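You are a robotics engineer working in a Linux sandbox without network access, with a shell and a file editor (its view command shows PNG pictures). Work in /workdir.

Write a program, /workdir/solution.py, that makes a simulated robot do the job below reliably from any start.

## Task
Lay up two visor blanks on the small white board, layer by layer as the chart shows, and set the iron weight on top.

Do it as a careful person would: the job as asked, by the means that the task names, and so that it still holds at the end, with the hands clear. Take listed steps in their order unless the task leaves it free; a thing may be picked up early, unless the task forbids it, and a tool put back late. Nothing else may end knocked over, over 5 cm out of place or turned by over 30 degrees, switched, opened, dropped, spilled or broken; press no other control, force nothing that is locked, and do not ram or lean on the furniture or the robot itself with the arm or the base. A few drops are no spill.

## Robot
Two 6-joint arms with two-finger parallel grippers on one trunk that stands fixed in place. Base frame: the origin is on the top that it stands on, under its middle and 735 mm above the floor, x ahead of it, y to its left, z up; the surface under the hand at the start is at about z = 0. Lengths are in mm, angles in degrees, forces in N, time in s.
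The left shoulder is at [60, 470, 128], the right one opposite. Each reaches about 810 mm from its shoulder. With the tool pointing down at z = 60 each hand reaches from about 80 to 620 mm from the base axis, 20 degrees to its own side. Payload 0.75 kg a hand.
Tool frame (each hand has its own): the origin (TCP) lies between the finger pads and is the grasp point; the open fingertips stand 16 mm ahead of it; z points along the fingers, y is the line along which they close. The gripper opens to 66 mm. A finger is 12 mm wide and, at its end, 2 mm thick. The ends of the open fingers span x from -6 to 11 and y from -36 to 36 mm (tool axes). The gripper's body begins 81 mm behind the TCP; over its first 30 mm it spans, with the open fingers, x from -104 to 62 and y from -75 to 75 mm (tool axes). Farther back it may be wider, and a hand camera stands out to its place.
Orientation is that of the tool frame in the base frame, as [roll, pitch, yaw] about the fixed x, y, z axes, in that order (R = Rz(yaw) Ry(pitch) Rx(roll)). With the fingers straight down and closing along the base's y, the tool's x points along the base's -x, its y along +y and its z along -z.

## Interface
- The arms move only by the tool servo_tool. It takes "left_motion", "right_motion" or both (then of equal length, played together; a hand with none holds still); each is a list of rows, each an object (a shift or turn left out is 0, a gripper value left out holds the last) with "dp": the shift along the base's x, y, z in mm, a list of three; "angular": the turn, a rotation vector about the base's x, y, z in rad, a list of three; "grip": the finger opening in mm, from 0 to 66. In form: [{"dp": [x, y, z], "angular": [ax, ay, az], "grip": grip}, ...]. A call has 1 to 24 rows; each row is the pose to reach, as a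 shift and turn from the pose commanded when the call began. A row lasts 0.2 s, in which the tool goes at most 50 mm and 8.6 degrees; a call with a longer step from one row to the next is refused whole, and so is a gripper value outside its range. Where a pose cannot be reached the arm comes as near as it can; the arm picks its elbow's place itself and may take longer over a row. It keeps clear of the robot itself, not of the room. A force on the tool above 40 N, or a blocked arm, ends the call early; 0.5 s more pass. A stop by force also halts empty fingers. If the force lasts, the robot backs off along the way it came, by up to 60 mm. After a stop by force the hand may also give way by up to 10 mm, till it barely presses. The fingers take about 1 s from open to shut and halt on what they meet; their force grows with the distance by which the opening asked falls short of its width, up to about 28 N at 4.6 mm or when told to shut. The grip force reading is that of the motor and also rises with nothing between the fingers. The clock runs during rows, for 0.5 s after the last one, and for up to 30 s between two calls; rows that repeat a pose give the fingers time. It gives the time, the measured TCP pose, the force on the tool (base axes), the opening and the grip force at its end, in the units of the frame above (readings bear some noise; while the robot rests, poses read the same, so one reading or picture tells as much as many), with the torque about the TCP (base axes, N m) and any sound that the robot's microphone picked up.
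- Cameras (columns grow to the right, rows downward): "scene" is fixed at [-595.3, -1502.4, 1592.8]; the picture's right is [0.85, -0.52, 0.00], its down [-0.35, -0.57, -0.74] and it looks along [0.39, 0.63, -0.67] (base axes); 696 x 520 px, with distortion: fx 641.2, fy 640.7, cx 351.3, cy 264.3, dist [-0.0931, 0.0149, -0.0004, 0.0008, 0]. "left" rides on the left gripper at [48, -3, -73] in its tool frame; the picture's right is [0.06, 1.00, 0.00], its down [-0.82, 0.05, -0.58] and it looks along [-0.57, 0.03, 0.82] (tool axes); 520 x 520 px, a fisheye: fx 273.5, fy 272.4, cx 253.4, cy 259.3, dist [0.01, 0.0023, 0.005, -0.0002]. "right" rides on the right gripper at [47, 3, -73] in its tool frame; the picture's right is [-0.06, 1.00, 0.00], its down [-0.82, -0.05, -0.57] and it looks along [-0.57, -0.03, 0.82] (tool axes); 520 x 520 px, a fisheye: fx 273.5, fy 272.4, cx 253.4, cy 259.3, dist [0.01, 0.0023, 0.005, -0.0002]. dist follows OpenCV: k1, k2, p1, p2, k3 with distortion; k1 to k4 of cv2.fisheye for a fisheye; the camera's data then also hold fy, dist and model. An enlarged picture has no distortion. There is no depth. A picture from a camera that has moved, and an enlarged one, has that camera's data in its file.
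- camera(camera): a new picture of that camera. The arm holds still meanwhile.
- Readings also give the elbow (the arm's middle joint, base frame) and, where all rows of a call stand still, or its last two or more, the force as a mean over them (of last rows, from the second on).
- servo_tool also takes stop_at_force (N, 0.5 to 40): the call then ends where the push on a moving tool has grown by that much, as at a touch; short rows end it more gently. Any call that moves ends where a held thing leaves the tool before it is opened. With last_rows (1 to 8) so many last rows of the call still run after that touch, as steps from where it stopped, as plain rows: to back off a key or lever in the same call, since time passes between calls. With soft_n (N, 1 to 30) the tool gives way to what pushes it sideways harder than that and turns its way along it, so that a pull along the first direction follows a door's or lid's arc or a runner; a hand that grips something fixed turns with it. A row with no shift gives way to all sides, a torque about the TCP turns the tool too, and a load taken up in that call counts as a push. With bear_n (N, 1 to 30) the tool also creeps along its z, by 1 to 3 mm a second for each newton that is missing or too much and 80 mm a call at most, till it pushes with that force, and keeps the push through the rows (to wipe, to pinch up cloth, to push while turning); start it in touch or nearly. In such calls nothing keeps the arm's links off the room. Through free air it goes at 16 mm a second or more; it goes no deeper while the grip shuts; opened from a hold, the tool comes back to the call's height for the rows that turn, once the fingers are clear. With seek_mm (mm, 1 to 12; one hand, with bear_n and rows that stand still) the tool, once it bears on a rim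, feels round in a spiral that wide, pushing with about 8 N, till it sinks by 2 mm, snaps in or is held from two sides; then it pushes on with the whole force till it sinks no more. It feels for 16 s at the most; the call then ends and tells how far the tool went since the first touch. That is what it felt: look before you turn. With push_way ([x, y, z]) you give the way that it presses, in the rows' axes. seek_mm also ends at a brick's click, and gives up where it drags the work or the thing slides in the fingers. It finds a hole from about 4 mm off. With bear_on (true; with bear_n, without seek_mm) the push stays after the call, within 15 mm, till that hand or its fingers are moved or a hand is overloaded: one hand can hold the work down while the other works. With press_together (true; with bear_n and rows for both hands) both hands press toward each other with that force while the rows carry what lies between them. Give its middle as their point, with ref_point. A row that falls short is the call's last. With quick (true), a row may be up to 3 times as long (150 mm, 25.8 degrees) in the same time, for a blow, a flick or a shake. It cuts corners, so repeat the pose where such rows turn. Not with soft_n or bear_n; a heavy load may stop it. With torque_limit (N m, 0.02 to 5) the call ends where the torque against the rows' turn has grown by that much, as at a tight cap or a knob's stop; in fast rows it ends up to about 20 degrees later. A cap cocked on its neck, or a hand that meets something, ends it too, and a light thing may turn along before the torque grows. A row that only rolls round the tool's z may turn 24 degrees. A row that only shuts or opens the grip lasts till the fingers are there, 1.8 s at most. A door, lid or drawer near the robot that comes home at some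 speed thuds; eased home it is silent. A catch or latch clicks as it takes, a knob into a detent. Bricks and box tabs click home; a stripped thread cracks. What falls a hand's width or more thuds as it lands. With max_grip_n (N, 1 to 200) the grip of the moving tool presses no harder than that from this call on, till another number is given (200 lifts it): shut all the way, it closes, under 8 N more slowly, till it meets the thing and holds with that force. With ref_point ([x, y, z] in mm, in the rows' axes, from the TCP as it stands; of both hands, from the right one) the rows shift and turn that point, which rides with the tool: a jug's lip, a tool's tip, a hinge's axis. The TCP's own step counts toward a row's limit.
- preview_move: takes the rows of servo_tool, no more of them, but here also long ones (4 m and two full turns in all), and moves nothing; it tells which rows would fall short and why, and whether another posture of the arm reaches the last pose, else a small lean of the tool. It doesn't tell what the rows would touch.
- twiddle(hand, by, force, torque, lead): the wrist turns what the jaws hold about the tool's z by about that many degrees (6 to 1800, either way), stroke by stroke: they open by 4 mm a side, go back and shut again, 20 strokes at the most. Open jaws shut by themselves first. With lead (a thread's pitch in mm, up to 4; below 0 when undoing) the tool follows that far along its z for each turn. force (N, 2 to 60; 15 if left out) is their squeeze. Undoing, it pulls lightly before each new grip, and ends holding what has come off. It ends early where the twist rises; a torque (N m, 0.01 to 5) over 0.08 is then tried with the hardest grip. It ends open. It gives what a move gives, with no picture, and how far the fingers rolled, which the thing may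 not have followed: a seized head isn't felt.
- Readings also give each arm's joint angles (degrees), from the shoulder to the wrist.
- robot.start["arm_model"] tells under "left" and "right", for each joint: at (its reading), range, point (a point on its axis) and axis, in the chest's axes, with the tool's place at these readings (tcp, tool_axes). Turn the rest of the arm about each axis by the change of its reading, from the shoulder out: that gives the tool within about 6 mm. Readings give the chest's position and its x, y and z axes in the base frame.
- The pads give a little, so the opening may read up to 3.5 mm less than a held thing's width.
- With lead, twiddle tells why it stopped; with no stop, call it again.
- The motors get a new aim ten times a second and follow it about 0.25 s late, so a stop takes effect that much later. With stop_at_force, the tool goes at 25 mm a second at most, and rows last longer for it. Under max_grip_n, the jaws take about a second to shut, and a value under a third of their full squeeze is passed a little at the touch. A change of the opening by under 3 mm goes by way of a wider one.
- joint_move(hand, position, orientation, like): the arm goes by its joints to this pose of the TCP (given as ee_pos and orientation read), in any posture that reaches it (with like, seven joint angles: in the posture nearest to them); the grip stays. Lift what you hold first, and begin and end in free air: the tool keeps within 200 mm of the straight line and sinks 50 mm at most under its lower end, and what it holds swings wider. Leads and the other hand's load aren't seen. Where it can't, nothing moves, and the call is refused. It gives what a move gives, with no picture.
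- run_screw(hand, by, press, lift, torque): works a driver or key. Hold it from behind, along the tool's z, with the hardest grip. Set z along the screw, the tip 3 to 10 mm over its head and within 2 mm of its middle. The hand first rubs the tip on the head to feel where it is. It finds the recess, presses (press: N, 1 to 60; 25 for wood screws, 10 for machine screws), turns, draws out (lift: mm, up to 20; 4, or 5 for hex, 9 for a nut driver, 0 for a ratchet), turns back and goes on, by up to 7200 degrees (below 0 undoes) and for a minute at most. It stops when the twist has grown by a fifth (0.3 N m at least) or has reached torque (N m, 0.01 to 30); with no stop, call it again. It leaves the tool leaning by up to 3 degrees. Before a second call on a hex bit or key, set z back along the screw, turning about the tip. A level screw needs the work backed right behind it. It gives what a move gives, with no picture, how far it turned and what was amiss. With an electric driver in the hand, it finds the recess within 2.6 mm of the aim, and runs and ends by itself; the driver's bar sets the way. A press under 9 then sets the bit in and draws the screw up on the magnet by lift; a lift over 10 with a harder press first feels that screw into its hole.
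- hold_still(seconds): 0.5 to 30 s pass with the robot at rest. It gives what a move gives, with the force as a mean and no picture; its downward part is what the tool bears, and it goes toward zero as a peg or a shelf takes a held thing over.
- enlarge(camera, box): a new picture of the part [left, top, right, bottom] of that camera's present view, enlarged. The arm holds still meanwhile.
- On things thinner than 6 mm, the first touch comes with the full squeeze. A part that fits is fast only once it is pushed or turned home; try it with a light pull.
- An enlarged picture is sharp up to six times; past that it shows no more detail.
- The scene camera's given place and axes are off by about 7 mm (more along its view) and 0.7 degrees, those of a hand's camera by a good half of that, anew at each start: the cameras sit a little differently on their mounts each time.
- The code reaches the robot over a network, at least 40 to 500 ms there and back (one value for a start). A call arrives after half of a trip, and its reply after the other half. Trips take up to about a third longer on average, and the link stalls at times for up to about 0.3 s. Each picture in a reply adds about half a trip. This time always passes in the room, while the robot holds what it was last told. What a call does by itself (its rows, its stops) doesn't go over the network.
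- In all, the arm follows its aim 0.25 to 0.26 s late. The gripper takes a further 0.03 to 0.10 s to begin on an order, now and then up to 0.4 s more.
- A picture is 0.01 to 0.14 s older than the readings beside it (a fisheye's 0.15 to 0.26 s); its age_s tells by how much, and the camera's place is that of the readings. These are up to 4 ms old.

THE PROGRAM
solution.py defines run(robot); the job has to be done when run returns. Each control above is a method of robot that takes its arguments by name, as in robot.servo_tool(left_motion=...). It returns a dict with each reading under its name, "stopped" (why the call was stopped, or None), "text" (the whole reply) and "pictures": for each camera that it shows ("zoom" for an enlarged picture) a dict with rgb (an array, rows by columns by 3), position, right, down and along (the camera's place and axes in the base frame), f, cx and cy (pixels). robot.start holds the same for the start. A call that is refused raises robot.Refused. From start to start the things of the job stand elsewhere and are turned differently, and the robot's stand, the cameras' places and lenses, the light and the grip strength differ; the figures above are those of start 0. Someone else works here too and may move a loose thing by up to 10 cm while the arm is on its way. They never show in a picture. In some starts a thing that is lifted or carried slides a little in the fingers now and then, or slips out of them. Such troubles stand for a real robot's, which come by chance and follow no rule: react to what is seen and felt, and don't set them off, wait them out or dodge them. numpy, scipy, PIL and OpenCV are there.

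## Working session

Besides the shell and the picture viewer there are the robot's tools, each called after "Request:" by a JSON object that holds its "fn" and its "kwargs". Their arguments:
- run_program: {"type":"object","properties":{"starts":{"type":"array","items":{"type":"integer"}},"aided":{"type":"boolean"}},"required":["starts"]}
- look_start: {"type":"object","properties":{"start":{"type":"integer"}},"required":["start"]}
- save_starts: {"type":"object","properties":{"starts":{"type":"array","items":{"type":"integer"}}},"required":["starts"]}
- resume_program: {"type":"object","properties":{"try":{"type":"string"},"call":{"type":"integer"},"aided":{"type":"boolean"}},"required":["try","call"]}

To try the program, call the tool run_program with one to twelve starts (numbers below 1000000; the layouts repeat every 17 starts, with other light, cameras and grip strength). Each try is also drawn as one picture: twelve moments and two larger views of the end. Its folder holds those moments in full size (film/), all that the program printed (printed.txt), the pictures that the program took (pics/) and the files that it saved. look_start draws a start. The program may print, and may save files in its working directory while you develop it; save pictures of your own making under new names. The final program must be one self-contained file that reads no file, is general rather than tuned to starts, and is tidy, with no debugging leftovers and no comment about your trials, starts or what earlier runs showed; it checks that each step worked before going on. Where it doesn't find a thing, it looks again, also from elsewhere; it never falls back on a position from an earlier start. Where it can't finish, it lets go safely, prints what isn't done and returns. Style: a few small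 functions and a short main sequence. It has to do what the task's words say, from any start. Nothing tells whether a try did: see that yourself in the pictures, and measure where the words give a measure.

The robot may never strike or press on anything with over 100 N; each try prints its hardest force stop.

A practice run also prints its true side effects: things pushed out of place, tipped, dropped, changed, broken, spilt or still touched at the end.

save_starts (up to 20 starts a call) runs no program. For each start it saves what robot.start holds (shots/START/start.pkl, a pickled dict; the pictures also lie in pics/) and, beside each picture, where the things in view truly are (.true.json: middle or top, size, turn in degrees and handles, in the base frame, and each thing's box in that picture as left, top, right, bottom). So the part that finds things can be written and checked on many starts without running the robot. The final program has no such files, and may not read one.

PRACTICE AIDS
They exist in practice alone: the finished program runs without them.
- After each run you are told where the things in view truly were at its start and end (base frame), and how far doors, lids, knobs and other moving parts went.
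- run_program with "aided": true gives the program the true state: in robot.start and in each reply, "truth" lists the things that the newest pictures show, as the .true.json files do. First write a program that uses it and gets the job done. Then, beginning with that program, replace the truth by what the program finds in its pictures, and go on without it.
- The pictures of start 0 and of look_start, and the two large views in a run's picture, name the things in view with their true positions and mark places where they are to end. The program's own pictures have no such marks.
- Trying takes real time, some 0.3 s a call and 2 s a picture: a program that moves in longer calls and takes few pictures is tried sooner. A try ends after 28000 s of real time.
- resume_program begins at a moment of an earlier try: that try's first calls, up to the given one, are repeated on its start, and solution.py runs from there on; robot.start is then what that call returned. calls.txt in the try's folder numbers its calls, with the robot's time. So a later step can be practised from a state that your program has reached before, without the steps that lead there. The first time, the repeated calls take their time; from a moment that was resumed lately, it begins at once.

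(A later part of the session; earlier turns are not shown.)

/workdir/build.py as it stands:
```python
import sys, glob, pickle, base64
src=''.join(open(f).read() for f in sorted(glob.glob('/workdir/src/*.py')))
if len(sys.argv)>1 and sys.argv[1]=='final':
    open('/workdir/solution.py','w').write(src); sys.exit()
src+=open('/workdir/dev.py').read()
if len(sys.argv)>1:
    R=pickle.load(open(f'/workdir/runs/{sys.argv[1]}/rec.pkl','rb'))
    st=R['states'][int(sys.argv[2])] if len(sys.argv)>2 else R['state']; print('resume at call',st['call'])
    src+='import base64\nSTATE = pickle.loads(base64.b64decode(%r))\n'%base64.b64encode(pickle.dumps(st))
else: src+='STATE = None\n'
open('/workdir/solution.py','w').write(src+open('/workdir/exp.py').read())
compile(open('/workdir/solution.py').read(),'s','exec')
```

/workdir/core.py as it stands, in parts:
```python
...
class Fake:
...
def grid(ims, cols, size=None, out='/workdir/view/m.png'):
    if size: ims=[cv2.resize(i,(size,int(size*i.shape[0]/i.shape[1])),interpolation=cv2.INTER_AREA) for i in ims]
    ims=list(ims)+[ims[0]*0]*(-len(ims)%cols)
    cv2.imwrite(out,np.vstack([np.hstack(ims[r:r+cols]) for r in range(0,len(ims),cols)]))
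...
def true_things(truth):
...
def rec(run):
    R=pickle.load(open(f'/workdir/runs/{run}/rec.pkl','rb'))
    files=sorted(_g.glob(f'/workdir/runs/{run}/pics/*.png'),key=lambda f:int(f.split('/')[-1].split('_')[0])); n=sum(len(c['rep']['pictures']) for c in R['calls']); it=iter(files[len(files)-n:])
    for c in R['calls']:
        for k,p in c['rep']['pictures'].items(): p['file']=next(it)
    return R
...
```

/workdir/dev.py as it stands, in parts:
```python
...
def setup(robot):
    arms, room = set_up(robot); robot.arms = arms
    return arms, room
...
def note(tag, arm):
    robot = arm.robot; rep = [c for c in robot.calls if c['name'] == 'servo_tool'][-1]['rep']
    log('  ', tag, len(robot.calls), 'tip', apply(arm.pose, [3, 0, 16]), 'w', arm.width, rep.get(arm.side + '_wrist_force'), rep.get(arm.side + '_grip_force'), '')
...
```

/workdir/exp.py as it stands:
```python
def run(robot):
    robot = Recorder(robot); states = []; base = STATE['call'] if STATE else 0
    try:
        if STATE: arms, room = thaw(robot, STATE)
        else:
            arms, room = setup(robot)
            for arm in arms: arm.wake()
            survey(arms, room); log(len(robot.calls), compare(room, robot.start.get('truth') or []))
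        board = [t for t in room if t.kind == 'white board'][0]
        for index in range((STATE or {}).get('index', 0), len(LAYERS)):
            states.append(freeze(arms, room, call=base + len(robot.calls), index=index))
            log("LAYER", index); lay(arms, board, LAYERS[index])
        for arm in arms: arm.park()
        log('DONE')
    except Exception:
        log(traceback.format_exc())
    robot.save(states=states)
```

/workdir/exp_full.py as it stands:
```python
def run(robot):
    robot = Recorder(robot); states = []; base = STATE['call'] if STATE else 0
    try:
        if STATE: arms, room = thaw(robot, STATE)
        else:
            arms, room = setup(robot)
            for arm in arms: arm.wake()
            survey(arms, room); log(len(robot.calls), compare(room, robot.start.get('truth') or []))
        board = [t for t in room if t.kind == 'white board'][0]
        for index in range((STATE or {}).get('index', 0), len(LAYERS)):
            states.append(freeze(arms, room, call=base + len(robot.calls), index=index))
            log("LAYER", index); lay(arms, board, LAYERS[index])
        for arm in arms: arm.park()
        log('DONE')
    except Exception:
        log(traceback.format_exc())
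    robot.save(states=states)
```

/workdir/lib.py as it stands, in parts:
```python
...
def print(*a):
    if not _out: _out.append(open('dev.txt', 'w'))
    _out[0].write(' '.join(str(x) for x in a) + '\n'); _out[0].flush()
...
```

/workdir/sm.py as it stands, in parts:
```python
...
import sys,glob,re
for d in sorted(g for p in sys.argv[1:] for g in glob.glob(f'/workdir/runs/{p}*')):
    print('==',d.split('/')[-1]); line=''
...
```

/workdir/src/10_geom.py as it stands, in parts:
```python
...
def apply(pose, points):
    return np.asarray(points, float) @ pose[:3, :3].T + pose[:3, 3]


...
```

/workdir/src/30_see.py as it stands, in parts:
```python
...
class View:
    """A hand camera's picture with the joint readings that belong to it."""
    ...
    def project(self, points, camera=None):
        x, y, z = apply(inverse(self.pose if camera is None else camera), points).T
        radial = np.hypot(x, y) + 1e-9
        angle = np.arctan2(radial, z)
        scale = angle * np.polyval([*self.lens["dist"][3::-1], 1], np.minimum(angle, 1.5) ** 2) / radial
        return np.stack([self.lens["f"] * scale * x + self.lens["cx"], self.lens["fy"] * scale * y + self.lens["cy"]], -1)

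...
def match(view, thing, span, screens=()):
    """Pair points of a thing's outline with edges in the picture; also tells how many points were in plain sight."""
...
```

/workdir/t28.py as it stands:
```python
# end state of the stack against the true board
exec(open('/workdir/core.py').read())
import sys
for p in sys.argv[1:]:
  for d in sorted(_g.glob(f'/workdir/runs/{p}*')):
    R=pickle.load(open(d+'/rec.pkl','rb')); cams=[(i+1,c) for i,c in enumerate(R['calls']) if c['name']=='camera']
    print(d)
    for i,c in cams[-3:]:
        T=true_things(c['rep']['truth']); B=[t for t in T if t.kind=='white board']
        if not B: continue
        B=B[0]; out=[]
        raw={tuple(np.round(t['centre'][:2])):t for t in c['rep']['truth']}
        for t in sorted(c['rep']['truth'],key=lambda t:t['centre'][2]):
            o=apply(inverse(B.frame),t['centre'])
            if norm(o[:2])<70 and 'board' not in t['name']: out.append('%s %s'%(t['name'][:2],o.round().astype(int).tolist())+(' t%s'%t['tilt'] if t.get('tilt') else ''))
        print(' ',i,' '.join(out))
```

Request:
{"fn": "resume_program", "kwargs": {"try": "032_start1", "call": 340, "aided": true}}

```text
start 1: the program ran to its end; ended at 798 s after 7 calls; force stops 0; side effects: none; picture: runs/034_start1/film.png
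truly, at the start (base frame, mm): sheath piece middle [255.0, 245.0, 7.0], its own corners [[305.0, 176.0, 12.0], [305.0, 315.0, 12.0], [207.0, 316.0, 1.0], [206.0, 174.0, 1.0]], 100% lying open; sheath piece middle [255.0, 415.0, 7.0], its own corners [[305.0, 345.0, 12.0], [304.0, 485.0, 12.0], [205.0, 485.0, 1.0], [204.0, 344.0, 1.0]], 100% lying open; sheath piece middle [395.0, 245.0, 7.0], its own corners [[445.0, 174.0, 12.0], [443.0, 314.0, 12.0], [346.0, 314.0, 1.0], [346.0, 175.0, 1.0]], 100% lying open; sheath piece middle [395.0, 415.0, 7.0], its own corners [[445.0, 345.0, 12.0], [444.0, 484.0, 12.0], [344.0, 486.0, 1.0], [344.0, 345.0, 1.0]], 100% lying open; fibre pad middle [430.0, 110.0, 7.0]; fibre pad middle [430.0, 15.0, 7.0]; fibre pad middle [430.0, -80.0, 7.0]; fibre pad middle [405.0, -176.0, 7.0]; blue parting plate middle [262.0, -197.0, 11.0], turned 61.0 degrees; red press plate middle [531.0, -367.0, 13.0], turned 26.0 degrees; iron weight middle [216.0, -367.0, 23.0], turned -131.0 degrees; small white board middle [241.0, 46.0, 8.0], turned -90.0 degrees; layer chart middle [600.0, 9.0, 133.0], turned -86.0 degrees
truly, at the end (base frame, mm): sheath piece middle [238.0, 51.0, 26.0], its own corners [[285.0, -20.0, 22.0], [291.0, 118.0, 24.0], [193.0, 124.0, 30.0], [185.0, -18.0, 29.0]], 100% lying open; sheath piece middle [239.0, 49.0, 33.0], its own corners [[289.0, -21.0, 28.0], [288.0, 119.0, 30.0], [189.0, 118.0, 37.0], [187.0, -22.0, 35.0]], 100% lying open; sheath piece middle [245.0, 53.0, 17.0], its own corners [[292.0, -20.0, 17.0], [296.0, 120.0, 17.0], [199.0, 125.0, 17.0], [194.0, -13.0, 17.0]], 100% lying open; sheath piece middle [249.0, 47.0, 41.0], its own corners [[300.0, -23.0, 33.0], [297.0, 115.0, 38.0], [198.0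, 117.0, 49.0], [199.0, -24.0, 45.0]], 100% lying open; fibre pad middle [242.0, 81.0, 38.0]; fibre pad middle [238.0, 82.0, 22.0]; fibre pad middle [239.0, 12.0, 36.0]; fibre pad middle [238.0, 14.0, 21.0]; blue parting plate middle [242.0, 44.0, 38.0], turned -90.0 degrees; red press plate middle [246.0, 36.0, 55.0], turned 90.0 degrees; iron weight middle [248.0, 42.0, 75.0], turned 170.0 degrees; small white board middle [241.0, 46.0, 8.0], turned -90.0 degrees
```

```bash
cd /workdir && cat runs/034*/dev.txt; ls runs/034*/film | tail -4
```

```text
sh[245,53,17] fi[238,14,21] fi[238,82,22] sh[238,51,26] sh[239,49,33] fi[239,12,36] fi[242,81,38] bl[242,44,38]t4 sh[249,47,41] re[246,36,55]t7 ir[248,42,75]t7
sh[245,53,17] fi[238,14,21] fi[238,82,22] sh[238,51,26] sh[239,49,33] fi[239,12,36] fi[242,81,38] bl[242,44,38]t4 sh[249,47,41] re[246,36,55]t7 ir[248,42,75]t7
sh[245,53,17] fi[238,14,21] fi[238,82,22] sh[238,51,26] sh[239,49,33] fi[239,12,36] fi[242,81,38] bl[242,44,38]t4 sh[249,47,41] re[246,36,55]t7 ir[248,42,75]t7
sh[245,53,17] fi[238,14,21] fi[238,82,22] sh[238,51,26] sh[239,49,33] fi[239,12,36] fi[242,81,38] bl[242,44,38]t4 sh[249,47,41] re[246,36,55]t7 ir[248,42,75]t7
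08_506s.png
09_622s.png
10_778s.png
11_798s.png
```

```bash
cd /workdir && python3 - <<'E'
exec(open('/workdir/core.py').read())
import glob
ims=[]
for run in ['032_start1','032_start11','032_start12','032_start14','032_start15','032_start16','032_start21','032_start22','030_start3','030_start10','030_start23','026_start7']:
    R=rec(run); arms,room=setup(Fake(R['start'])); best=None
    ch=[t for t in true_things(R['start']['truth']) if t.kind=='chart'][0]
    c=apply(ch.pose,[0,148,0])
    for i,cc in enumerate(R['calls'][:60]):
        if cc['name']=='camera':
            a=arms[cc['kw']['camera']=='right']; p=cc['rep']['pictures'][a.side]; p['rgb']=cv2.imread(p['file'])[:,:,::-1]; v=View(a,p)
            q=v.project(c[None])[0]; s=norm(q-[260,220])
            if best is None or s<best[0]: best=(s,v)
        elif 'left_joint angles' in cc['rep']:
            for a in arms: a.note(cc['rep'])
    v=best[1]; X,Y=np.meshgrid(np.linspace(-220,220,380),np.linspace(305,-5,270))
    px=v.project(apply(ch.pose,np.c_[X.ravel(),Y.ravel(),0*X.ravel()])).astype(np.float32).reshape(*X.shape,2)
    ims.append(cv2.remap(v.lens['rgb'][:,:,::-1].copy(),px,None,cv2.INTER_CUBIC))
grid(ims,4)
E
```

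```text
(no output)
```

View /workdir/view/m.png

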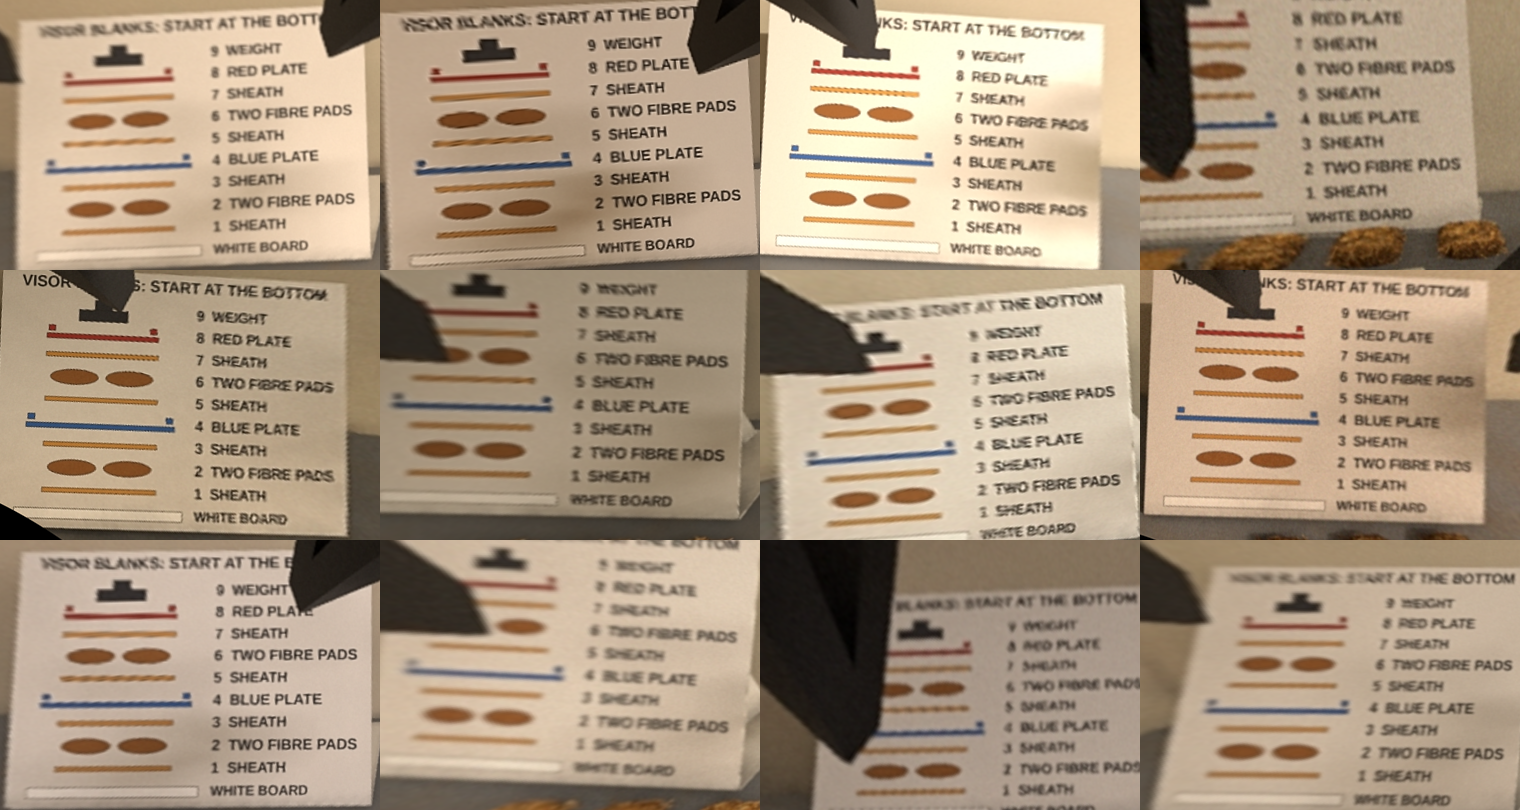

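```bash
cd /workdir && cp exp_full.py exp.py && python3 build.py && python3 t34.py 032_start16 032_start22 2>&1 | cut -c1-600 | tail -8
```

```text
  13 white  [-5. -2.  0.] -1.0 | sheath [-1.86  2.75 -0.51] -4.8 | sheath [-0.61  1.25 -0.51] 0.0 | sheath [-1.11 -0.25 -0.51] -5.4 | sheath [-0.36 -3.   -0.51] -0.2 | fibre  [-7.5 -1.   0. ] -5.0 | fibre  [-4.  2.  0.] 0.0 | fibre  [-8.5  0.   0. ] -5.0 | fibre  [-4.25  1.    0.  ] -5.0 | blue p [-10.   7.   0.] -3.0 | red pl [-7. -3.  0.] 1.0 | iron w [-10.  -3.   0.] 19.0 | chart [-5.05 -6.    0.  ] -2.0
 stage 2 0.97 [('wh', 19), ('sh', 10), ('sh', 8), ('sh', 9), ('sh', 8), ('bl', 10), ('re', 6)] [ 0.6  0.   0.3 -0.1 -0.2  1.2] [-0.3  0.1  0.3 -0.6  2.7  0.8]
  white  [-4.5  -1.13  0.  ] -0.6 | sheath [-1.52 -0.24  0.37] -0.9 | sheath [ 0.09 -0.55 -0.46] -0.6 | sheath [-1.62 -0.83 -1.02] -0.8 | sheath [-1.17 -2.59 -1.52] -0.8 | blue p [-7.61  1.55  0.  ] -0.8 | red pl [-8.03 -2.03  0.  ] -0.2 | fibre  [-4. -2.  0.] 0.0 | fibre  [-7.5 -1.   0. ] -5.0 | fibre  [-8.5 -4.   0. ] -5.0 | fibre  [-4.25 -3.    0.  ] -5.0 | iron w [-10.  -3.   0.] 19.0 | chart [-5.05 -6.    0.  ] -2.0
032_start22 [9, 9, 5, 10]
 stage 1 0.87 [('wh', 9), ('sh', 4), ('sh', 4), ('sh', 3), ('sh', 2), ('bl', 9), ('re', 3)] [-0.3  0.3 -0.9  2.5  0.9  1.1] [ 1.2  2.4 -2.8 -4.2  2.1  0.3]
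  13 white  [-5. -3.  0.] -1.0 | sheath [-1.11 -0.75 -0.51] -5.4 | sheath [-1.86 -1.25 -0.51] -4.8 | sheath [-0.61 -2.75 -0.51] 0.0 | sheath [-0.36 -3.25 -0.51] 4.8 | fibre  [-4. -2.  0.] 5.0 | fibre  [-4.5  -0.25  0.  ] -4.6 | fibre  [-4.   -3.25  0.  ] -5.4 | fibre  [-3.5 -1.5  0. ] -5.0 | blue p [-7. -6.  0.] -3.0 | red pl [-8.  1.  0.] -1.0 | iron w [-8. -2.  0.] 87.0 | chart [-2.12 -2.68  0.  ] -1.0
 stage 2 0.85 [('wh', 18), ('sh', 9), ('sh', 12), ('sh', 7), ('sh', 8), ('bl', 15), ('re', 5)] [-0.4 -0.4 -0.1  2.7  0.   0.6] [ 1.4  0.1  0.5 -4.7  0.1  0.3]
  white  [-2.91 -4.16  0.  ] -0.6 | sheath [-0.24 -2.55  0.61] -0.2 | sheath [-0.76 -3.13 -1.24] -0.0 | sheath [-0.4  -3.49 -2.16] 0.5 | sheath [ 0.75 -3.77  2.43] -0.0 | blue p [-3.58 -4.11  0.  ] -0.6 | red pl [-3.4  -3.96  0.  ] -0.2 | fibre  [-4.5  -4.25  0.  ] 0.4 | fibre  [ 0. -2.  0.] 0.0 | fibre  [-4.   -3.25  0.  ] -5.4 | fibre  [-3.5 -5.5  0. ] -5.0 | iron w [-4. -2.  0.] 87.0 | chart [-2.12 -7.68  0.  ] -1.0
```

Request:
{"fn": "run_program", "kwargs": {"starts": [38,33,36,40,41,42,43,34,30,37], "aided": true}}

```text
start 38: the program ran to its end; ended at 972 s after 476 calls; force stops 0; side effects: none; picture: runs/035_start38/film.png
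truly, at the start (base frame, mm): sheath piece middle [255.0, 345.0, 7.0], its own corners [[305.0, 276.0, 12.0], [305.0, 415.0, 12.0], [207.0, 416.0, 1.0], [206.0, 274.0, 1.0]], 100% lying open; sheath piece middle [255.0, 515.0, 7.0], its own corners [[305.0, 445.0, 12.0], [304.0, 585.0, 12.0], [205.0, 585.0, 1.0], [204.0, 444.0, 1.0]], 100% lying open; sheath piece middle [395.0, 345.0, 7.0], its own corners [[445.0, 274.0, 12.0], [443.0, 414.0, 12.0], [346.0, 414.0, 1.0], [346.0, 275.0, 1.0]], 100% lying open; sheath piece middle [395.0, 515.0, 7.0], its own corners [[445.0, 445.0, 12.0], [444.0, 584.0, 12.0], [344.0, 586.0, 1.0], [344.0, 445.0, 1.0]], 100% lying open; fibre pad middle [430.0, 210.0, 7.0]; fibre pad middle [430.0, 115.0, 7.0]; fibre pad middle [430.0, 20.0, 7.0]; fibre pad middle [405.0, -76.0, 7.0]; blue parting plate middle [207.0, -114.0, 11.0], turned 127.0 degrees; red press plate middle [375.0, -328.0, 13.0], turned -9.0 degrees; iron weight middle [136.0, -344.0, 23.0], turned 1.0 degrees; small white board middle [246.0, 180.0, 8.0], turned 178.0 degrees; layer chart middle [600.0, 141.0, 133.0], turned -96.0 degrees
truly, at the end (base frame, mm): sheath piece middle [248.0, 182.0, 26.0], its own corners [[321.0, 229.0, 27.0], [180.0, 236.0, 28.0], [176.0, 136.0, 26.0], [316.0, 127.0, 24.0]], 100% lying open; sheath piece middle [243.0, 179.0, 44.0], its own corners [[317.0, 224.0, 48.0], [178.0, 231.0, 57.0], [171.0, 136.0, 38.0], [310.0, 127.0, 35.0]], 100% lying open; sheath piece middle [246.0, 182.0, 33.0], its own corners [[316.0, 232.0, 33.0], [177.0, 233.0, 35.0], [174.0, 132.0, 32.0], [315.0, 130.0, 31.0]], 100% lying open; fibre pad middle [277.0, 183.0, 37.0]; fibre pad middle [212.0, 184.0, 38.0]; blue parting plate middle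 [244.0, 177.0, 38.0], turned 178.0 degrees; red press plate middle [241.0, 91.0, 33.0], turned 179.0 degrees; iron weight middle [250.0, 181.0, 66.0], turned 122.0 degrees; small white board middle [246.0, 180.0, 8.0], turned 178.0 degrees

start 33: the program ran to its end; ended at 855 s after 340 calls; force stops 0; side effects: none; picture: runs/035_start33/film.png
truly, at the start (base frame, mm): sheath piece middle [255.0, 245.0, 7.0], its own corners [[305.0, 176.0, 12.0], [305.0, 315.0, 12.0], [207.0, 316.0, 1.0], [206.0, 174.0, 1.0]], 100% lying open; sheath piece middle [255.0, 415.0, 7.0], its own corners [[305.0, 345.0, 12.0], [304.0, 485.0, 12.0], [205.0, 485.0, 1.0], [204.0, 344.0, 1.0]], 100% lying open; sheath piece middle [395.0, 245.0, 7.0], its own corners [[445.0, 174.0, 12.0], [443.0, 315.0, 12.0], [346.0, 315.0, 1.0], [346.0, 175.0, 1.0]], 100% lying open; sheath piece middle [395.0, 415.0, 7.0], its own corners [[445.0, 345.0, 12.0], [444.0, 485.0, 12.0], [344.0, 486.0, 1.0], [344.0, 345.0, 1.0]], 100% lying open; fibre pad middle [430.0, 110.0, 7.0]; fibre pad middle [430.0, 15.0, 7.0]; fibre pad middle [430.0, -80.0, 7.0]; fibre pad middle [405.0, -176.0, 7.0]; blue parting plate middle [72.0, -215.0, 11.0], turned -87.0 degrees; red press plate middle [393.0, -276.0, 13.0], turned -16.0 degrees; iron weight middle [212.0, -431.0, 23.0], turned -19.0 degrees; small white board middle [283.0, 35.0, 8.0], turned -84.0 degrees; layer chart middle [611.0, 118.0, 133.0], turned -92.0 degrees
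truly, at the end (base frame, mm): sheath piece middle [278.0, 39.0, 42.0], its own corners [[327.0, -33.0, 41.0], [327.0, 107.0, 42.0], [230.0, 109.0, 43.0], [228.0, -31.0, 42.0]], 100% lying open; sheath piece middle [280.0, 31.0, 32.0], its own corners [[338.0, -33.0, 32.0], [322.0, 105.0, 33.0], [222.0, 96.0, 32.0], [237.0, -45.0, 32.0]], 100% lying open; fibre pad middle [279.0, 67.0, 37.0]; fibre pad middle [286.0, 4.0, 37.0]; blue parting plate middle [284.0, 36.0, 38.0], turned 96.0 degrees; red press plate middle [283.0, 33.0, 56.0], turned -83.0 degrees; iron weight middle [285.0, 34.0, 75.0], turned 166.0 degrees; small white board middle [283.0, 35.0, 8.0], turned -84.0 degrees

start 36: the program ran to its end; ended at 707 s after 321 calls; force stops 0; side effects: none; picture: runs/035_start36/film.png
truly, at the start (base frame, mm): sheath piece middle [255.0, 245.0, 7.0], its own corners [[305.0, 176.0, 12.0], [305.0, 315.0, 12.0], [207.0, 316.0, 1.0], [206.0, 174.0, 1.0]], 100% lying open; sheath piece middle [255.0, 415.0, 7.0], its own corners [[305.0, 345.0, 12.0], [304.0, 485.0, 12.0], [205.0, 485.0, 1.0], [204.0, 344.0, 1.0]], 100% lying open; sheath piece middle [395.0, 245.0, 7.0], its own corners [[445.0, 174.0, 12.0], [443.0, 315.0, 12.0], [346.0, 315.0, 1.0], [346.0, 175.0, 1.0]], 100% lying open; sheath piece middle [395.0, 415.0, 7.0], its own corners [[445.0, 345.0, 12.0], [444.0, 485.0, 12.0], [344.0, 486.0, 1.0], [344.0, 345.0, 1.0]], 100% lying open; fibre pad middle [430.0, 110.0, 7.0]; fibre pad middle [430.0, 15.0, 7.0]; fibre pad middle [430.0, -80.0, 7.0]; fibre pad middle [405.0, -176.0, 7.0]; blue parting plate middle [119.0, -181.0, 11.0], turned 138.0 degrees; red press plate middle [425.0, -345.0, 13.0], turned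 93.0 degrees; iron weight middle [214.0, -343.0, 23.0], turned -71.0 degrees; small white board middle [275.0, 40.0, 8.0], turned -90.0 degrees; layer chart middle [581.0, 53.0, 133.0], turned -89.0 degrees
truly, at the end (base frame, mm): sheath piece middle [275.0, 45.0, 17.0], its own corners [[325.0, -24.0, 17.0], [326.0, 114.0, 17.0], [227.0, 116.0, 17.0], [226.0, -26.0, 17.0]], 100% lying open; sheath piece middle [275.0, 40.0, 26.0], its own corners [[328.0, -28.0, 25.0], [323.0, 112.0, 26.0], [223.0, 109.0, 27.0], [226.0, -32.0, 26.0]], 100% lying open; sheath piece middle [275.0, 40.0, 42.0], its own corners [[324.0, -31.0, 40.0], [324.0, 109.0, 41.0], [226.0, 111.0, 43.0], [225.0, -29.0, 42.0]], 100% lying open; sheath piece middle [271.0, 41.0, 32.0], its own corners [[318.0, -31.0, 32.0], [324.0, 108.0, 32.0], [224.0, 115.0, 33.0], [216.0, -26.0, 33.0]], 100% lying open; fibre pad middle [274.0, 75.0, 37.0]; fibre pad middle [275.0, 5.0, 37.0]; blue parting plate middle [273.0, 39.0, 38.0], turned 90.0 degrees; red press plate middle [277.0, 38.0, 55.0], turned 90.0 degrees; iron weight middle [276.0, 40.0, 75.0], turned 109.0 degrees; small white board middle [275.0, 40.0, 8.0], turned -90.0 degrees

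start 40: the program ran to its end; ended at 773 s after 353 calls; force stops 0; side effects: none; picture: runs/035_start40/film.png
truly, at the start (base frame, mm): sheath piece middle [255.0, 245.0, 7.0], its own corners [[305.0, 176.0, 12.0], [305.0, 315.0, 12.0], [207.0, 316.0, 1.0], [206.0, 174.0, 1.0]], 100% lying open; sheath piece middle [255.0, 415.0, 7.0], its own corners [[305.0, 345.0, 12.0], [304.0, 485.0, 12.0], [205.0, 485.0, 1.0], [204.0, 344.0, 1.0]], 100% lying open; sheath piece middle [395.0, 245.0, 7.0], its own corners [[445.0, 174.0, 12.0], [443.0, 314.0, 12.0], [346.0, 314.0, 1.0], [346.0, 175.0, 1.0]], 100% lying open; sheath piece middle [395.0, 415.0, 7.0], its own corners [[445.0, 345.0, 12.0], [444.0, 484.0, 12.0], [344.0, 486.0, 1.0], [344.0, 345.0, 1.0]], 100% lying open; fibre pad middle [430.0, 110.0, 7.0]; fibre pad middle [430.0, 15.0, 7.0]; fibre pad middle [430.0, -80.0, 7.0]; fibre pad middle [405.0, -176.0, 7.0]; blue parting plate middle [85.0, -155.0, 11.0], turned -6.0 degrees; red press plate middle [458.0, -373.0, 13.0], turned -55.0 degrees; iron weight middle [312.0, -361.0, 23.0], turned 3.0 degrees; small white board middle [183.0, 57.0, 8.0], turned -92.0 degrees; layer chart middle [584.0, 115.0, 133.0], turned -91.0 degrees
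truly, at the end (base frame, mm): sheath piece middle [183.0, 57.0, 17.0], its own corners [[233.0, -12.0, 17.0], [233.0, 126.0, 17.0], [135.0, 128.0, 17.0], [133.0, -14.0, 17.0]], 100% lying open; sheath piece middle [178.0, 56.0, 42.0], its own corners [[227.0, -15.0, 42.0], [228.0, 125.0, 41.0], [130.0, 127.0, 41.0], [128.0, -13.0, 43.0]], 100% lying open; sheath piece middle [181.0, 56.0, 32.0], its own corners [[229.0, -16.0, 32.0], [235.0, 123.0, 32.0], [134.0, 129.0, 32.0], [128.0, -12.0, 33.0]], 100% lying open; fibre pad middle [184.0, 89.0, 37.0]; fibre pad middle [182.0, 24.0, 37.0]; blue parting plate middle [183.0, 59.0, 38.0], turned -92.0 degrees; red press plate middle [182.0, 57.0, 56.0], turned -92.0 degrees; iron weight middle [182.0, 59.0, 75.0], turned 59.0 degrees; small white board middle [183.0, 57.0, 8.0], turned -92.0 degrees

start 41: the program ran to its end; ended at 688 s after 316 calls; force stops 0; side effects: none; picture: runs/035_start41/film.png
truly, at the start (base frame, mm): sheath piece middle [255.0, 245.0, 7.0], its own corners [[305.0, 176.0, 12.0], [305.0, 315.0, 12.0], [207.0, 316.0, 1.0], [206.0, 174.0, 1.0]], 100% lying open; sheath piece middle [255.0, 415.0, 7.0], its own corners [[305.0, 345.0, 12.0], [304.0, 485.0, 12.0], [205.0, 485.0, 1.0], [204.0, 344.0, 1.0]], 100% lying open; sheath piece middle [395.0, 245.0, 7.0], its own corners [[445.0, 174.0, 12.0], [443.0, 315.0, 12.0], [346.0, 315.0, 1.0], [346.0, 175.0, 1.0]], 100% lying open; sheath piece middle [395.0, 415.0, 7.0], its own corners [[445.0, 345.0, 12.0], [444.0, 485.0, 12.0], [344.0, 486.0, 1.0], [344.0, 345.0, 1.0]], 100% lying open; fibre pad middle [430.0, 110.0, 7.0]; fibre pad middle [430.0, 15.0, 7.0]; fibre pad middle [430.0, -80.0, 7.0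]; fibre pad middle [405.0, -176.0, 7.0]; blue parting plate middle [246.0, -244.0, 11.0], turned 154.0 degrees; red press plate middle [526.0, -365.0, 13.0], turned 55.0 degrees; iron weight middle [243.0, -403.0, 23.0], turned 53.0 degrees; small white board middle [248.0, 35.0, 8.0], turned 107.0 degrees; layer chart middle [597.0, 102.0, 133.0], turned -95.0 degrees
truly, at the end (base frame, mm): sheath piece middle [249.0, 35.0, 17.0], its own corners [[317.0, -16.0, 17.0], [277.0, 116.0, 17.0], [182.0, 89.0, 17.0], [222.0, -48.0, 17.0]], 100% lying open; sheath piece middle [251.0, 41.0, 42.0], its own corners [[314.0, -18.0, 39.0], [284.0, 119.0, 38.0], [189.0, 99.0, 44.0], [217.0, -37.0, 45.0]], 100% lying open; sheath piece middle [248.0, 41.0, 32.0], its own corners [[318.0, -9.0, 30.0], [273.0, 122.0, 31.0], [177.0, 92.0, 34.0], [222.0, -42.0, 34.0]], 100% lying open; fibre pad middle [238.0, 67.0, 37.0]; fibre pad middle [257.0, 3.0, 37.0]; fibre pad middle [254.0, 1.0, 22.0]; blue parting plate middle [248.0, 37.0, 38.0], turned 107.0 degrees; red press plate middle [251.0, 35.0, 55.0], turned 107.0 degrees; iron weight middle [251.0, 36.0, 75.0], turned -110.0 degrees; small white board middle [248.0, 35.0, 8.0], turned 107.0 degrees

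start 42: the program ran to its end; ended at 808 s after 316 calls; force stops 0; side effects: none; picture: runs/035_start42/film.png
truly, at the start (base frame, mm): sheath piece middle [255.0, 295.0, 7.0], its own corners [[305.0, 226.0, 12.0], [305.0, 365.0, 12.0], [207.0, 366.0, 1.0], [206.0, 224.0, 1.0]], 100% lying open; sheath piece middle [255.0, 465.0, 7.0], its own corners [[305.0, 395.0, 12.0], [304.0, 535.0, 12.0], [205.0, 535.0, 1.0], [204.0, 394.0, 1.0]], 100% lying open; sheath piece middle [395.0, 295.0, 7.0], its own corners [[445.0, 224.0, 12.0], [443.0, 365.0, 12.0], [346.0, 365.0, 1.0], [346.0, 225.0, 1.0]], 100% lying open; sheath piece middle [394.0, 465.0, 7.0], its own corners [[445.0, 395.0, 12.0], [444.0, 535.0, 12.0], [344.0, 536.0, 1.0], [344.0, 395.0, 1.0]], 100% lying open; fibre pad middle [430.0, 160.0, 7.0]; fibre pad middle [430.0, 65.0, 7.0]; fibre pad middle [430.0, -30.0, 7.0]; fibre pad middle [405.0, -126.0, 7.0]; blue parting plate middle [148.0, -146.0, 11.0], turned -72.0 degrees; red press plate middle [467.0, -332.0, 13.0], turned -107.0 degrees; iron weight middle [197.0, -320.0, 23.0], turned 147.0 degrees; small white board middle [245.0, 98.0, 8.0], turned -92.0 degrees; layer chart middle [592.0, 62.0, 133.0], turned -92.0 degrees
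truly, at the end (base frame, mm): sheath piece middle [243.0, 99.0, 17.0], its own corners [[195.0, 169.0, 17.0], [191.0, 31.0, 17.0], [289.0, 26.0, 17.0], [295.0, 168.0, 17.0]], 100% lying open; sheath piece middle [242.0, 100.0, 26.0], its own corners [[195.0, 172.0, 27.0], [189.0, 32.0, 27.0], [289.0, 28.0, 25.0], [297.0, 169.0, 25.0]], 100% lying open; sheath piece middle [247.0, 101.0, 42.0], its own corners [[293.0, 27.0, 40.0], [300.0, 167.0, 40.0], [203.0, 174.0, 44.0], [194.0, 35.0, 44.0]], 100% lying open; sheath piece middle [246.0, 98.0, 32.0], its own corners [[195.0, 168.0, 33.0], [197.0, 29.0, 33.0], [298.0, 28.0, 31.0], [296.0, 169.0, 31.0]], 100% lying open; fibre pad middle [244.0, 130.0, 37.0]; fibre pad middle [242.0, 67.0, 37.0]; blue parting plate middle [245.0, 97.0, 38.0], turned 88.0 degrees; red press plate middle [247.0, 96.0, 55.0], turned 87.0 degrees; iron weight middle [246.0, 98.0, 75.0], turned -95.0 degrees; small white board middle [245.0, 98.0, 8.0], turned -92.0 degrees

start 43: the program ran to its end; ended at 855 s after 356 calls; force stops 0; side effects: none; picture: runs/035_start43/film.png
truly, at the start (base frame, mm): sheath piece middle [255.0, 245.0, 7.0], its own corners [[305.0, 176.0, 12.0], [305.0, 315.0, 12.0], [207.0, 316.0, 1.0], [206.0, 174.0, 1.0]], 100% lying open; sheath piece middle [255.0, 415.0, 7.0], its own corners [[305.0, 345.0, 12.0], [304.0, 485.0, 12.0], [205.0, 485.0, 1.0], [204.0, 344.0, 1.0]], 100% lying open; sheath piece middle [395.0, 245.0, 7.0], its own corners [[445.0, 174.0, 12.0], [443.0, 315.0, 12.0], [346.0, 315.0, 1.0], [346.0, 175.0, 1.0]], 100% lying open; sheath piece middle [395.0, 415.0, 7.0], its own corners [[445.0, 345.0, 12.0], [444.0, 485.0, 12.0], [344.0, 486.0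, 1.0], [344.0, 345.0, 1.0]], 100% lying open; fibre pad middle [430.0, 110.0, 7.0]; fibre pad middle [430.0, 15.0, 7.0]; fibre pad middle [430.0, -80.0, 7.0]; fibre pad middle [405.0, -176.0, 7.0]; blue parting plate middle [172.0, -261.0, 11.0], turned -8.0 degrees; red press plate middle [515.0, -349.0, 13.0], turned -167.0 degrees; iron weight middle [192.0, -381.0, 23.0], turned -162.0 degrees; small white board middle [211.0, -22.0, 8.0], turned 57.0 degrees; layer chart middle [623.0, -3.0, 133.0], turned -91.0 degrees
truly, at the end (base frame, mm): sheath piece middle [144.0, -63.0, 26.0], its own corners [[146.0, -148.0, 25.0], [225.0, -34.0, 24.0], [144.0, 23.0, 27.0], [63.0, -93.0, 27.0]], 100% lying open; sheath piece middle [137.0, -67.0, 42.0], its own corners [[138.0, 19.0, 44.0], [55.0, -94.0, 45.0], [135.0, -153.0, 40.0], [220.0, -41.0, 39.0]], 100% lying open; sheath piece middle [144.0, -75.0, 17.0], its own corners [[146.0, -162.0, 17.0], [223.0, -44.0, 17.0], [142.0, 10.0, 17.0], [65.0, -105.0, 17.0]], 100% lying open; sheath piece middle [146.0, -61.0, 32.0], its own corners [[138.0, 25.0, 34.0], [67.0, -95.0, 34.0], [153.0, -148.0, 31.0], [225.0, -26.0, 31.0]], 100% lying open; fibre pad middle [159.0, -42.0, 37.0]; fibre pad middle [127.0, -96.0, 37.0]; blue parting plate middle [144.0, -68.0, 38.0], turned 57.0 degrees; red press plate middle [142.0, -70.0, 56.0], turned -123.0 degrees; iron weight middle [146.0, -70.0, 75.0], turned -135.0 degrees; small white board middle [142.0, -68.0, 8.0], turned 58.0 degrees

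start 34: the program ran to its end; ended at 764 s after 357 calls; force stops 0; side effects: none; picture: runs/035_start34/film.png
truly, at the start (base frame, mm): sheath piece middle [255.0, 195.0, 7.0], its own corners [[305.0, 126.0, 12.0], [305.0, 265.0, 12.0], [207.0, 266.0, 1.0], [206.0, 124.0, 1.0]], 100% lying open; sheath piece middle [255.0, 365.0, 7.0], its own corners [[305.0, 295.0, 12.0], [304.0, 435.0, 12.0], [205.0, 435.0, 1.0], [204.0, 294.0, 1.0]], 100% lying open; sheath piece middle [395.0, 195.0, 7.0], its own corners [[445.0, 124.0, 12.0], [443.0, 264.0, 12.0], [346.0, 264.0, 1.0], [346.0, 125.0, 1.0]], 100% lying open; sheath piece middle [395.0, 365.0, 7.0], its own corners [[445.0, 295.0, 12.0], [444.0, 434.0, 12.0], [344.0, 436.0, 1.0], [344.0, 295.0, 1.0]], 100% lying open; fibre pad middle [430.0, 60.0, 7.0]; fibre pad middle [430.0, -35.0, 7.0]; fibre pad middle [430.0, -130.0, 7.0]; fibre pad middle [405.0, -226.0, 7.0]; blue parting plate middle [223.0, -291.0, 11.0], turned 19.0 degrees; red press plate middle [447.0, -337.0, 13.0], turned 80.0 degrees; iron weight middle [222.0, -450.0, 23.0], turned -136.0 degrees; small white board middle [214.0, -32.0, 8.0], turned -119.0 degrees; layer chart middle [616.0, -23.0, 133.0], turned -89.0 degrees
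truly, at the end (base frame, mm): sheath piece middle [215.0, -28.0, 17.0], its own corners [[226.0, -113.0, 17.0], [293.0, 9.0, 17.0], [207.0, 58.0, 17.0], [138.0, -66.0, 17.0]], 100% lying open; sheath piece middle [214.0, -32.0, 32.0], its own corners [[230.0, -117.0, 34.0], [290.0, 10.0, 34.0], [200.0, 52.0, 31.0], [138.0, -74.0, 31.0]], 100% lying open; sheath piece middle [216.0, -33.0, 26.0], its own corners [[224.0, -119.0, 27.0], [292.0, 4.0, 27.0], [207.0, 52.0, 25.0], [139.0, -69.0, 25.0]], 100% lying open; sheath piece middle [212.0, -29.0, 42.0], its own corners [[196.0, 55.0, 39.0], [138.0, -70.0, 38.0], [229.0, -114.0, 44.0], [288.0, 14.0, 46.0]], 100% lying open; fibre pad middle [200.0, -59.0, 37.0]; fibre pad middle [232.0, 6.0, 37.0]; blue parting plate middle [213.0, -29.0, 38.0], turned 61.0 degrees; red press plate middle [208.0, -31.0, 55.0], turned -119.0 degrees; iron weight middle [210.0, -29.0, 75.0], turned 165.0 degrees; small white board middle [214.0, -32.0, 8.0], turned -119.0 degrees

start 30: the program ran to its end; ended at 762 s after 347 calls; force stops 0; side effects: none; picture: runs/035_start30/film.png
truly, at the start (base frame, mm): sheath piece middle [255.0, 195.0, 7.0], its own corners [[305.0, 126.0, 12.0], [305.0, 265.0, 12.0], [207.0, 266.0, 1.0], [206.0, 124.0, 1.0]], 100% lying open; sheath piece middle [255.0, 365.0, 7.0], its own corners [[305.0, 295.0, 12.0], [304.0, 435.0, 12.0], [205.0, 435.0, 1.0], [204.0, 294.0, 1.0]], 100% lying open; sheath piece middle [395.0, 195.0, 7.0], its own corners [[445.0, 124.0, 12.0], [443.0, 265.0, 12.0], [346.0, 265.0, 1.0], [346.0, 125.0, 1.0]], 100% lying open; sheath piece middle [395.0, 365.0, 7.0], its own corners [[445.0, 295.0, 12.0], [444.0, 435.0, 12.0],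 [344.0, 436.0, 1.0], [344.0, 295.0, 1.0]], 100% lying open; fibre pad middle [430.0, 60.0, 7.0]; fibre pad middle [430.0, -35.0, 7.0]; fibre pad middle [430.0, -130.0, 7.0]; fibre pad middle [405.0, -226.0, 7.0]; blue parting plate middle [237.0, -253.0, 11.0], turned 180.0 degrees; red press plate middle [550.0, -339.0, 13.0], turned -166.0 degrees; iron weight middle [256.0, -486.0, 23.0], turned 113.0 degrees; small white board middle [188.0, -50.0, 8.0], turned 62.0 degrees; layer chart middle [580.0, -35.0, 133.0], turned -90.0 degrees
truly, at the end (base frame, mm): sheath piece middle [192.0, -46.0, 26.0], its own corners [[201.0, -131.0, 25.0], [269.0, -11.0, 24.0], [185.0, 40.0, 27.0], [114.0, -83.0, 27.0]], 100% lying open; sheath piece middle [186.0, -50.0, 32.0], its own corners [[201.0, -135.0, 31.0], [262.0, -9.0, 31.0], [172.0, 34.0, 33.0], [109.0, -91.0, 34.0]], 100% lying open; sheath piece middle [194.0, -48.0, 17.0], its own corners [[205.0, -134.0, 17.0], [270.0, -9.0, 17.0], [183.0, 37.0, 17.0], [118.0, -86.0, 17.0]], 100% lying open; sheath piece middle [180.0, -47.0, 42.0], its own corners [[175.0, 38.0, 43.0], [100.0, -78.0, 44.0], [184.0, -135.0, 41.0], [261.0, -16.0, 40.0]], 100% lying open; fibre pad middle [201.0, -20.0, 37.0]; fibre pad middle [176.0, -79.0, 37.0]; blue parting plate middle [188.0, -50.0, 38.0], turned 62.0 degrees; red press plate middle [189.0, -47.0, 56.0], turned 62.0 degrees; iron weight middle [190.0, -50.0, 75.0], turned 175.0 degrees; small white board middle [188.0, -50.0, 8.0], turned 62.0 degrees

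start 37: the program ran to its end; ended at 817 s after 342 calls; force stops 0; side effects: none; picture: runs/035_start37/film.png
truly, at the start (base frame, mm): sheath piece middle [255.0, 195.0, 7.0], its own corners [[305.0, 126.0, 12.0], [305.0, 265.0, 12.0], [207.0, 266.0, 1.0], [206.0, 124.0, 1.0]], 100% lying open; sheath piece middle [255.0, 365.0, 7.0], its own corners [[305.0, 295.0, 12.0], [304.0, 435.0, 12.0], [205.0, 435.0, 1.0], [204.0, 294.0, 1.0]], 100% lying open; sheath piece middle [395.0, 195.0, 7.0], its own corners [[445.0, 124.0, 12.0], [443.0, 264.0, 12.0], [346.0, 264.0, 1.0], [346.0, 125.0, 1.0]], 100% lying open; sheath piece middle [395.0, 365.0, 7.0], its own corners [[445.0, 295.0, 12.0], [444.0, 434.0, 12.0], [344.0, 436.0, 1.0], [344.0, 295.0, 1.0]], 100% lying open; fibre pad middle [430.0, 60.0, 7.0]; fibre pad middle [430.0, -35.0, 7.0]; fibre pad middle [430.0, -130.0, 7.0]; fibre pad middle [405.0, -226.0, 7.0]; blue parting plate middle [130.0, -252.0, 11.0], turned -55.0 degrees; red press plate middle [463.0, -356.0, 13.0], turned -18.0 degrees; iron weight middle [259.0, -508.0, 23.0], turned -70.0 degrees; small white board middle [193.0, -16.0, 8.0], turned -161.0 degrees; layer chart middle [621.0, -24.0, 133.0], turned -88.0 degrees
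truly, at the end (base frame, mm): sheath piece middle [240.0, -65.0, 26.0], its own corners [[297.0, -2.0, 27.0], [161.0, -30.0, 27.0], [180.0, -127.0, 25.0], [320.0, -99.0, 25.0]], 100% lying open; sheath piece middle [242.0, -59.0, 17.0], its own corners [[295.0, 9.0, 17.0], [161.0, -32.0, 17.0], [190.0, -126.0, 17.0], [325.0, -88.0, 17.0]], 100% lying open; sheath piece middle [237.0, -60.0, 42.0], its own corners [[293.0, 5.0, 42.0], [158.0, -30.0, 43.0], [180.0, -125.0, 42.0], [317.0, -91.0, 43.0]], 100% lying open; sheath piece middle [239.0, -62.0, 32.0], its own corners [[292.0, 6.0, 33.0], [159.0, -34.0, 33.0], [186.0, -131.0, 32.0], [321.0, -91.0, 32.0]], 100% lying open; fibre pad middle [268.0, -53.0, 37.0]; fibre pad middle [204.0, -69.0, 37.0]; blue parting plate middle [239.0, -61.0, 38.0], turned 14.0 degrees; red press plate middle [237.0, -61.0, 56.0], turned 14.0 degrees; iron weight middle [239.0, -60.0, 75.0], turned -56.0 degrees; small white board middle [238.0, -60.0, 8.0], turned -166.0 degrees
```

```bash
cd /workdir && cat > sb.py <<'E'
# brief summary: only unusual layers and the end state
import sys,glob,re,subprocess
for p in sys.argv[1:]:
    for d in sorted(glob.glob(f'/workdir/runs/{p}*')):
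        run=d.split('/')[-1]
        out=subprocess.run(['python3','/workdir/sm.py',run],capture_output=True,text=True).stdout.split('== ')[1]
        out=re.sub(r'Traceback.*?(\S*(Trouble|Error))',r'\1',out,flags=re.S); out=re.sub(r'\n\s+',' ',out)
        for l in out.split('\n'):
            m=re.match(r'\d+:',l)
            if not m: print(l); continue
            t=re.findall(r'true (\S+),(\S+),\S+/(\S+) t(\d+)',l) or [('99',0,0,0)]
            x,y,a,tilt=map(float,t[-1]); lay=int(l.split(':')[0])
            if len(t)>1 or 'Tr' in l or '!!' in l or len(re.findall(r'\(\d+/',l))>1 or max(abs(x),abs(y))>9 or (abs(a)>8 and lay<10): print(' ',l[:700])
        print(subprocess.run(['python3','/workdir/t28.py',run],capture_output=True,text=True).stdout.split('\n')[3])
E
python3 sb.py 035
```

```text
035_start30
survey 76 calls, worst xy 5.8
  8: TL f.74 w1.8 a9 (12/13) a-2 (10/10) f.82 seen -4,8/-4 true -5,8,0/-5 t2;
  346 sh [5, -4, 17] fi [33, -1, 21] fi [-33, 4, 22] sh [5, -2, 26] sh [-1, 2, 32] fi [33, 3, 37] fi [-31, -3, 37] bl [0, 0, 38] t1 sh [-1, 8, 42] re [3, 1, 56] t2 ir [1, -2, 75] t2
035_start33
survey 76 calls, worst xy 8.0
  8: PUSH f.82 seen 369,-152/-3 true -3,-2,-16/1 t1; TL f.92 w1.9 a-6 (7/7) f1.00 seen 4,5/-6 true 5,-0,1/-6 t2;
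  339 sh [-5, 4, 17] fi [33, 2, 21] fi [-33, 3, 22] sh [-1, 1, 26] sh [4, -3, 32] fi [-32, -1, 37] fi [31, 0, 37] bl [-1, 1, 38] sh [-5, -5, 42] re [2, 0, 56] t1 ir [1, 2, 75] t1
035_start34
survey 76 calls, worst xy 7.0
  4: TR f.00 Trying again: the blue plate has been moved f.71 seen -254,-41/-42 true -254,-45,-38/-42 t0; TR f.86 w5.1 (29/29) f.78 seen 2,-0/-0 true 2,-3,-4/-0 t0;
  356 sh [-4, -1, 17] fi [-34, -3, 21] fi [33, 0, 21] sh [0, 2, 26] sh [0, 0, 32] fi [30, 1, 37] fi [-42, -3, 37] bl [-2, -2, 38] t2 sh [-2, -3, 42] re [2, -6, 55] t4 ir [-1, -5, 75] t4
035_start36
survey 74 calls, worst xy 4.5
  320 sh [-5, 0, 17] fi [33, -2, 21] fi [-34, 1, 22] sh [0, 0, 26] sh [-1, -4, 32] fi [-35, -1, 37] fi [35, 0, 37] bl [1, -2, 38] t1 sh [0, 0, 42] re [2, 2, 55] t1 ir [0, 1, 75] t1
035_start37
survey 76 calls, worst xy 4.0
  0: TL f.98 w2.2 a2 (3/12) f.06 f1.00 a2 (11/13) f.80 seen 5,1/3 true 5,1,-0/2 t0;
  341 sh [-4, 0, 17] fi [-33, -2, 22] fi [32, 0, 22] sh [-1, 5, 26] sh [0, 2, 32] fi [-31, 0, 37] fi [35, 1, 37] bl [-1, 1, 38] t1 sh [1, 0, 42] re [1, 1, 56] t1 ir [-1, 0, 75] t1
035_start38
survey 71 calls, worst xy 5.0
  0: TL f.93 w1.8 a-1 (2/9) f1.00 a-2 (1/8) f.71 a-2 (2/6) f.96 seen 3,3/-3 true 1,0,0/-4 t0;
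  8: TL f.96 w1.8 a18 (7/9) a-2 (0/0) f.84 seen -2,-1/-1 true -1,-3,1/-2 t0;
  10: TR f.81 w22.3 (30/36) f.44 f.71 seen -4,21/2 true 3,20,-16/-2 t0; TL f.63 w23.8 (45/45) f.64 seen 8,-27/0 true 11,-29,-20/-2 t0; TL f.63 w24.4 (45/45) f.59 seen 4,28/0 true 7,26,-19/-2 t0; TL f.59 w24.8 (45/45) f.22 f.69 seen 4,-124/2 true 5,-124,-60/4 t0; TL f.88 w21.3 (31/45) f.46 seen 5,5/0 true 5,-1,-20/-56 t0; DONE 
  475 sh [0, -2, 17] fi [-32, -1, 21] fi [33, 2, 22] sh [-2, -2, 26] sh [0, -2, 33] fi [-31, -4, 37] fi [34, -3, 38] bl [2, 3, 38] t1 sh [3, 1, 44] ir [-4, -1, 66] t4
035_start40
survey 76 calls, worst xy 8.2
  8: PUSH f.84 seen 368,-198/4 true -1,-5,-16/-0 t0; TL f.98 w1.6 a1 (0/0) f.96 seen -1,2/1 true -2,-3,0/1 t0;
  10: TR f.15 Trying again: the iron weight has been moved f.84 seen -483,-173/-88 true -480,-175,-60/-87 t0; TR f.81 w21.9 (26/26) f.57 seen -4,-0/30 true 1,-6,-8/-29 t0; DONE 
  351 sh [0, 0, 17] fi [-33, -2, 21] fi [32, 1, 22] sh [1, -1, 26] sh [1, -2, 32] fi [-32, 0, 37] fi [33, 0, 37] bl [-2, 0, 38] sh [1, -5, 42] re [0, -1, 56] ir [-2, -1, 75]
035_start41
survey 75 calls, worst xy 6.5
  8: PUSH f.80 seen 322,-253/-14 true 3,0,-16/1 t1; TL f.96 w1.9 a-11 (0/0) a-2 (4/4) f.98 seen 5,-3/-5 true 2,-2,1/-6 t1;
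  315 sh [0, -1, 17] fi [36, 1, 21] fi [-34, 4, 22] sh [0, -3, 26] sh [6, -2, 32] fi [34, 0, 37] fi [-33, 1, 37] bl [2, -1, 38] t2 sh [5, -5, 42] re [-1, -3, 55] t4 ir [0, -3, 75] t4
035_start42
survey 75 calls, worst xy 3.5
  314 sh [-1, -2, 17] fi [-31, -1, 21] fi [33, -2, 22] sh [-2, -3, 26] sh [0, 1, 32] fi [-32, -2, 37] fi [31, -2, 37] bl [1, 0, 38] t1 sh [-3, 2, 42] re [2, 2, 55] t2 ir [0, 1, 75] t2
035_start43
survey 76 calls, worst xy 6.0
  0: TL f.96 w2.0 a-3 (2/22) f.00 f1.00 a-2 (21/21) f1.00 seen -3,-5/-1 true -8,-5,0/-1 t0;
  5: TL f.77 w1.8 a5 (8/8) f.88 seen 3,-10/9 true -0,-9,0/9 t0; PUSH f.86 seen 7,2/3 true 5,2,0/2 t0;
  355 sh [-5, -5, 17] fi [32, -1, 21] fi [-32, 1, 22] sh [5, 1, 26] sh [8, 0, 32] fi [31, -1, 37] fi [-32, -2, 37] bl [1, -2, 38] t2 sh [-2, 5, 42] re [-2, -1, 56] t3 ir [0, -4, 75] t3
```

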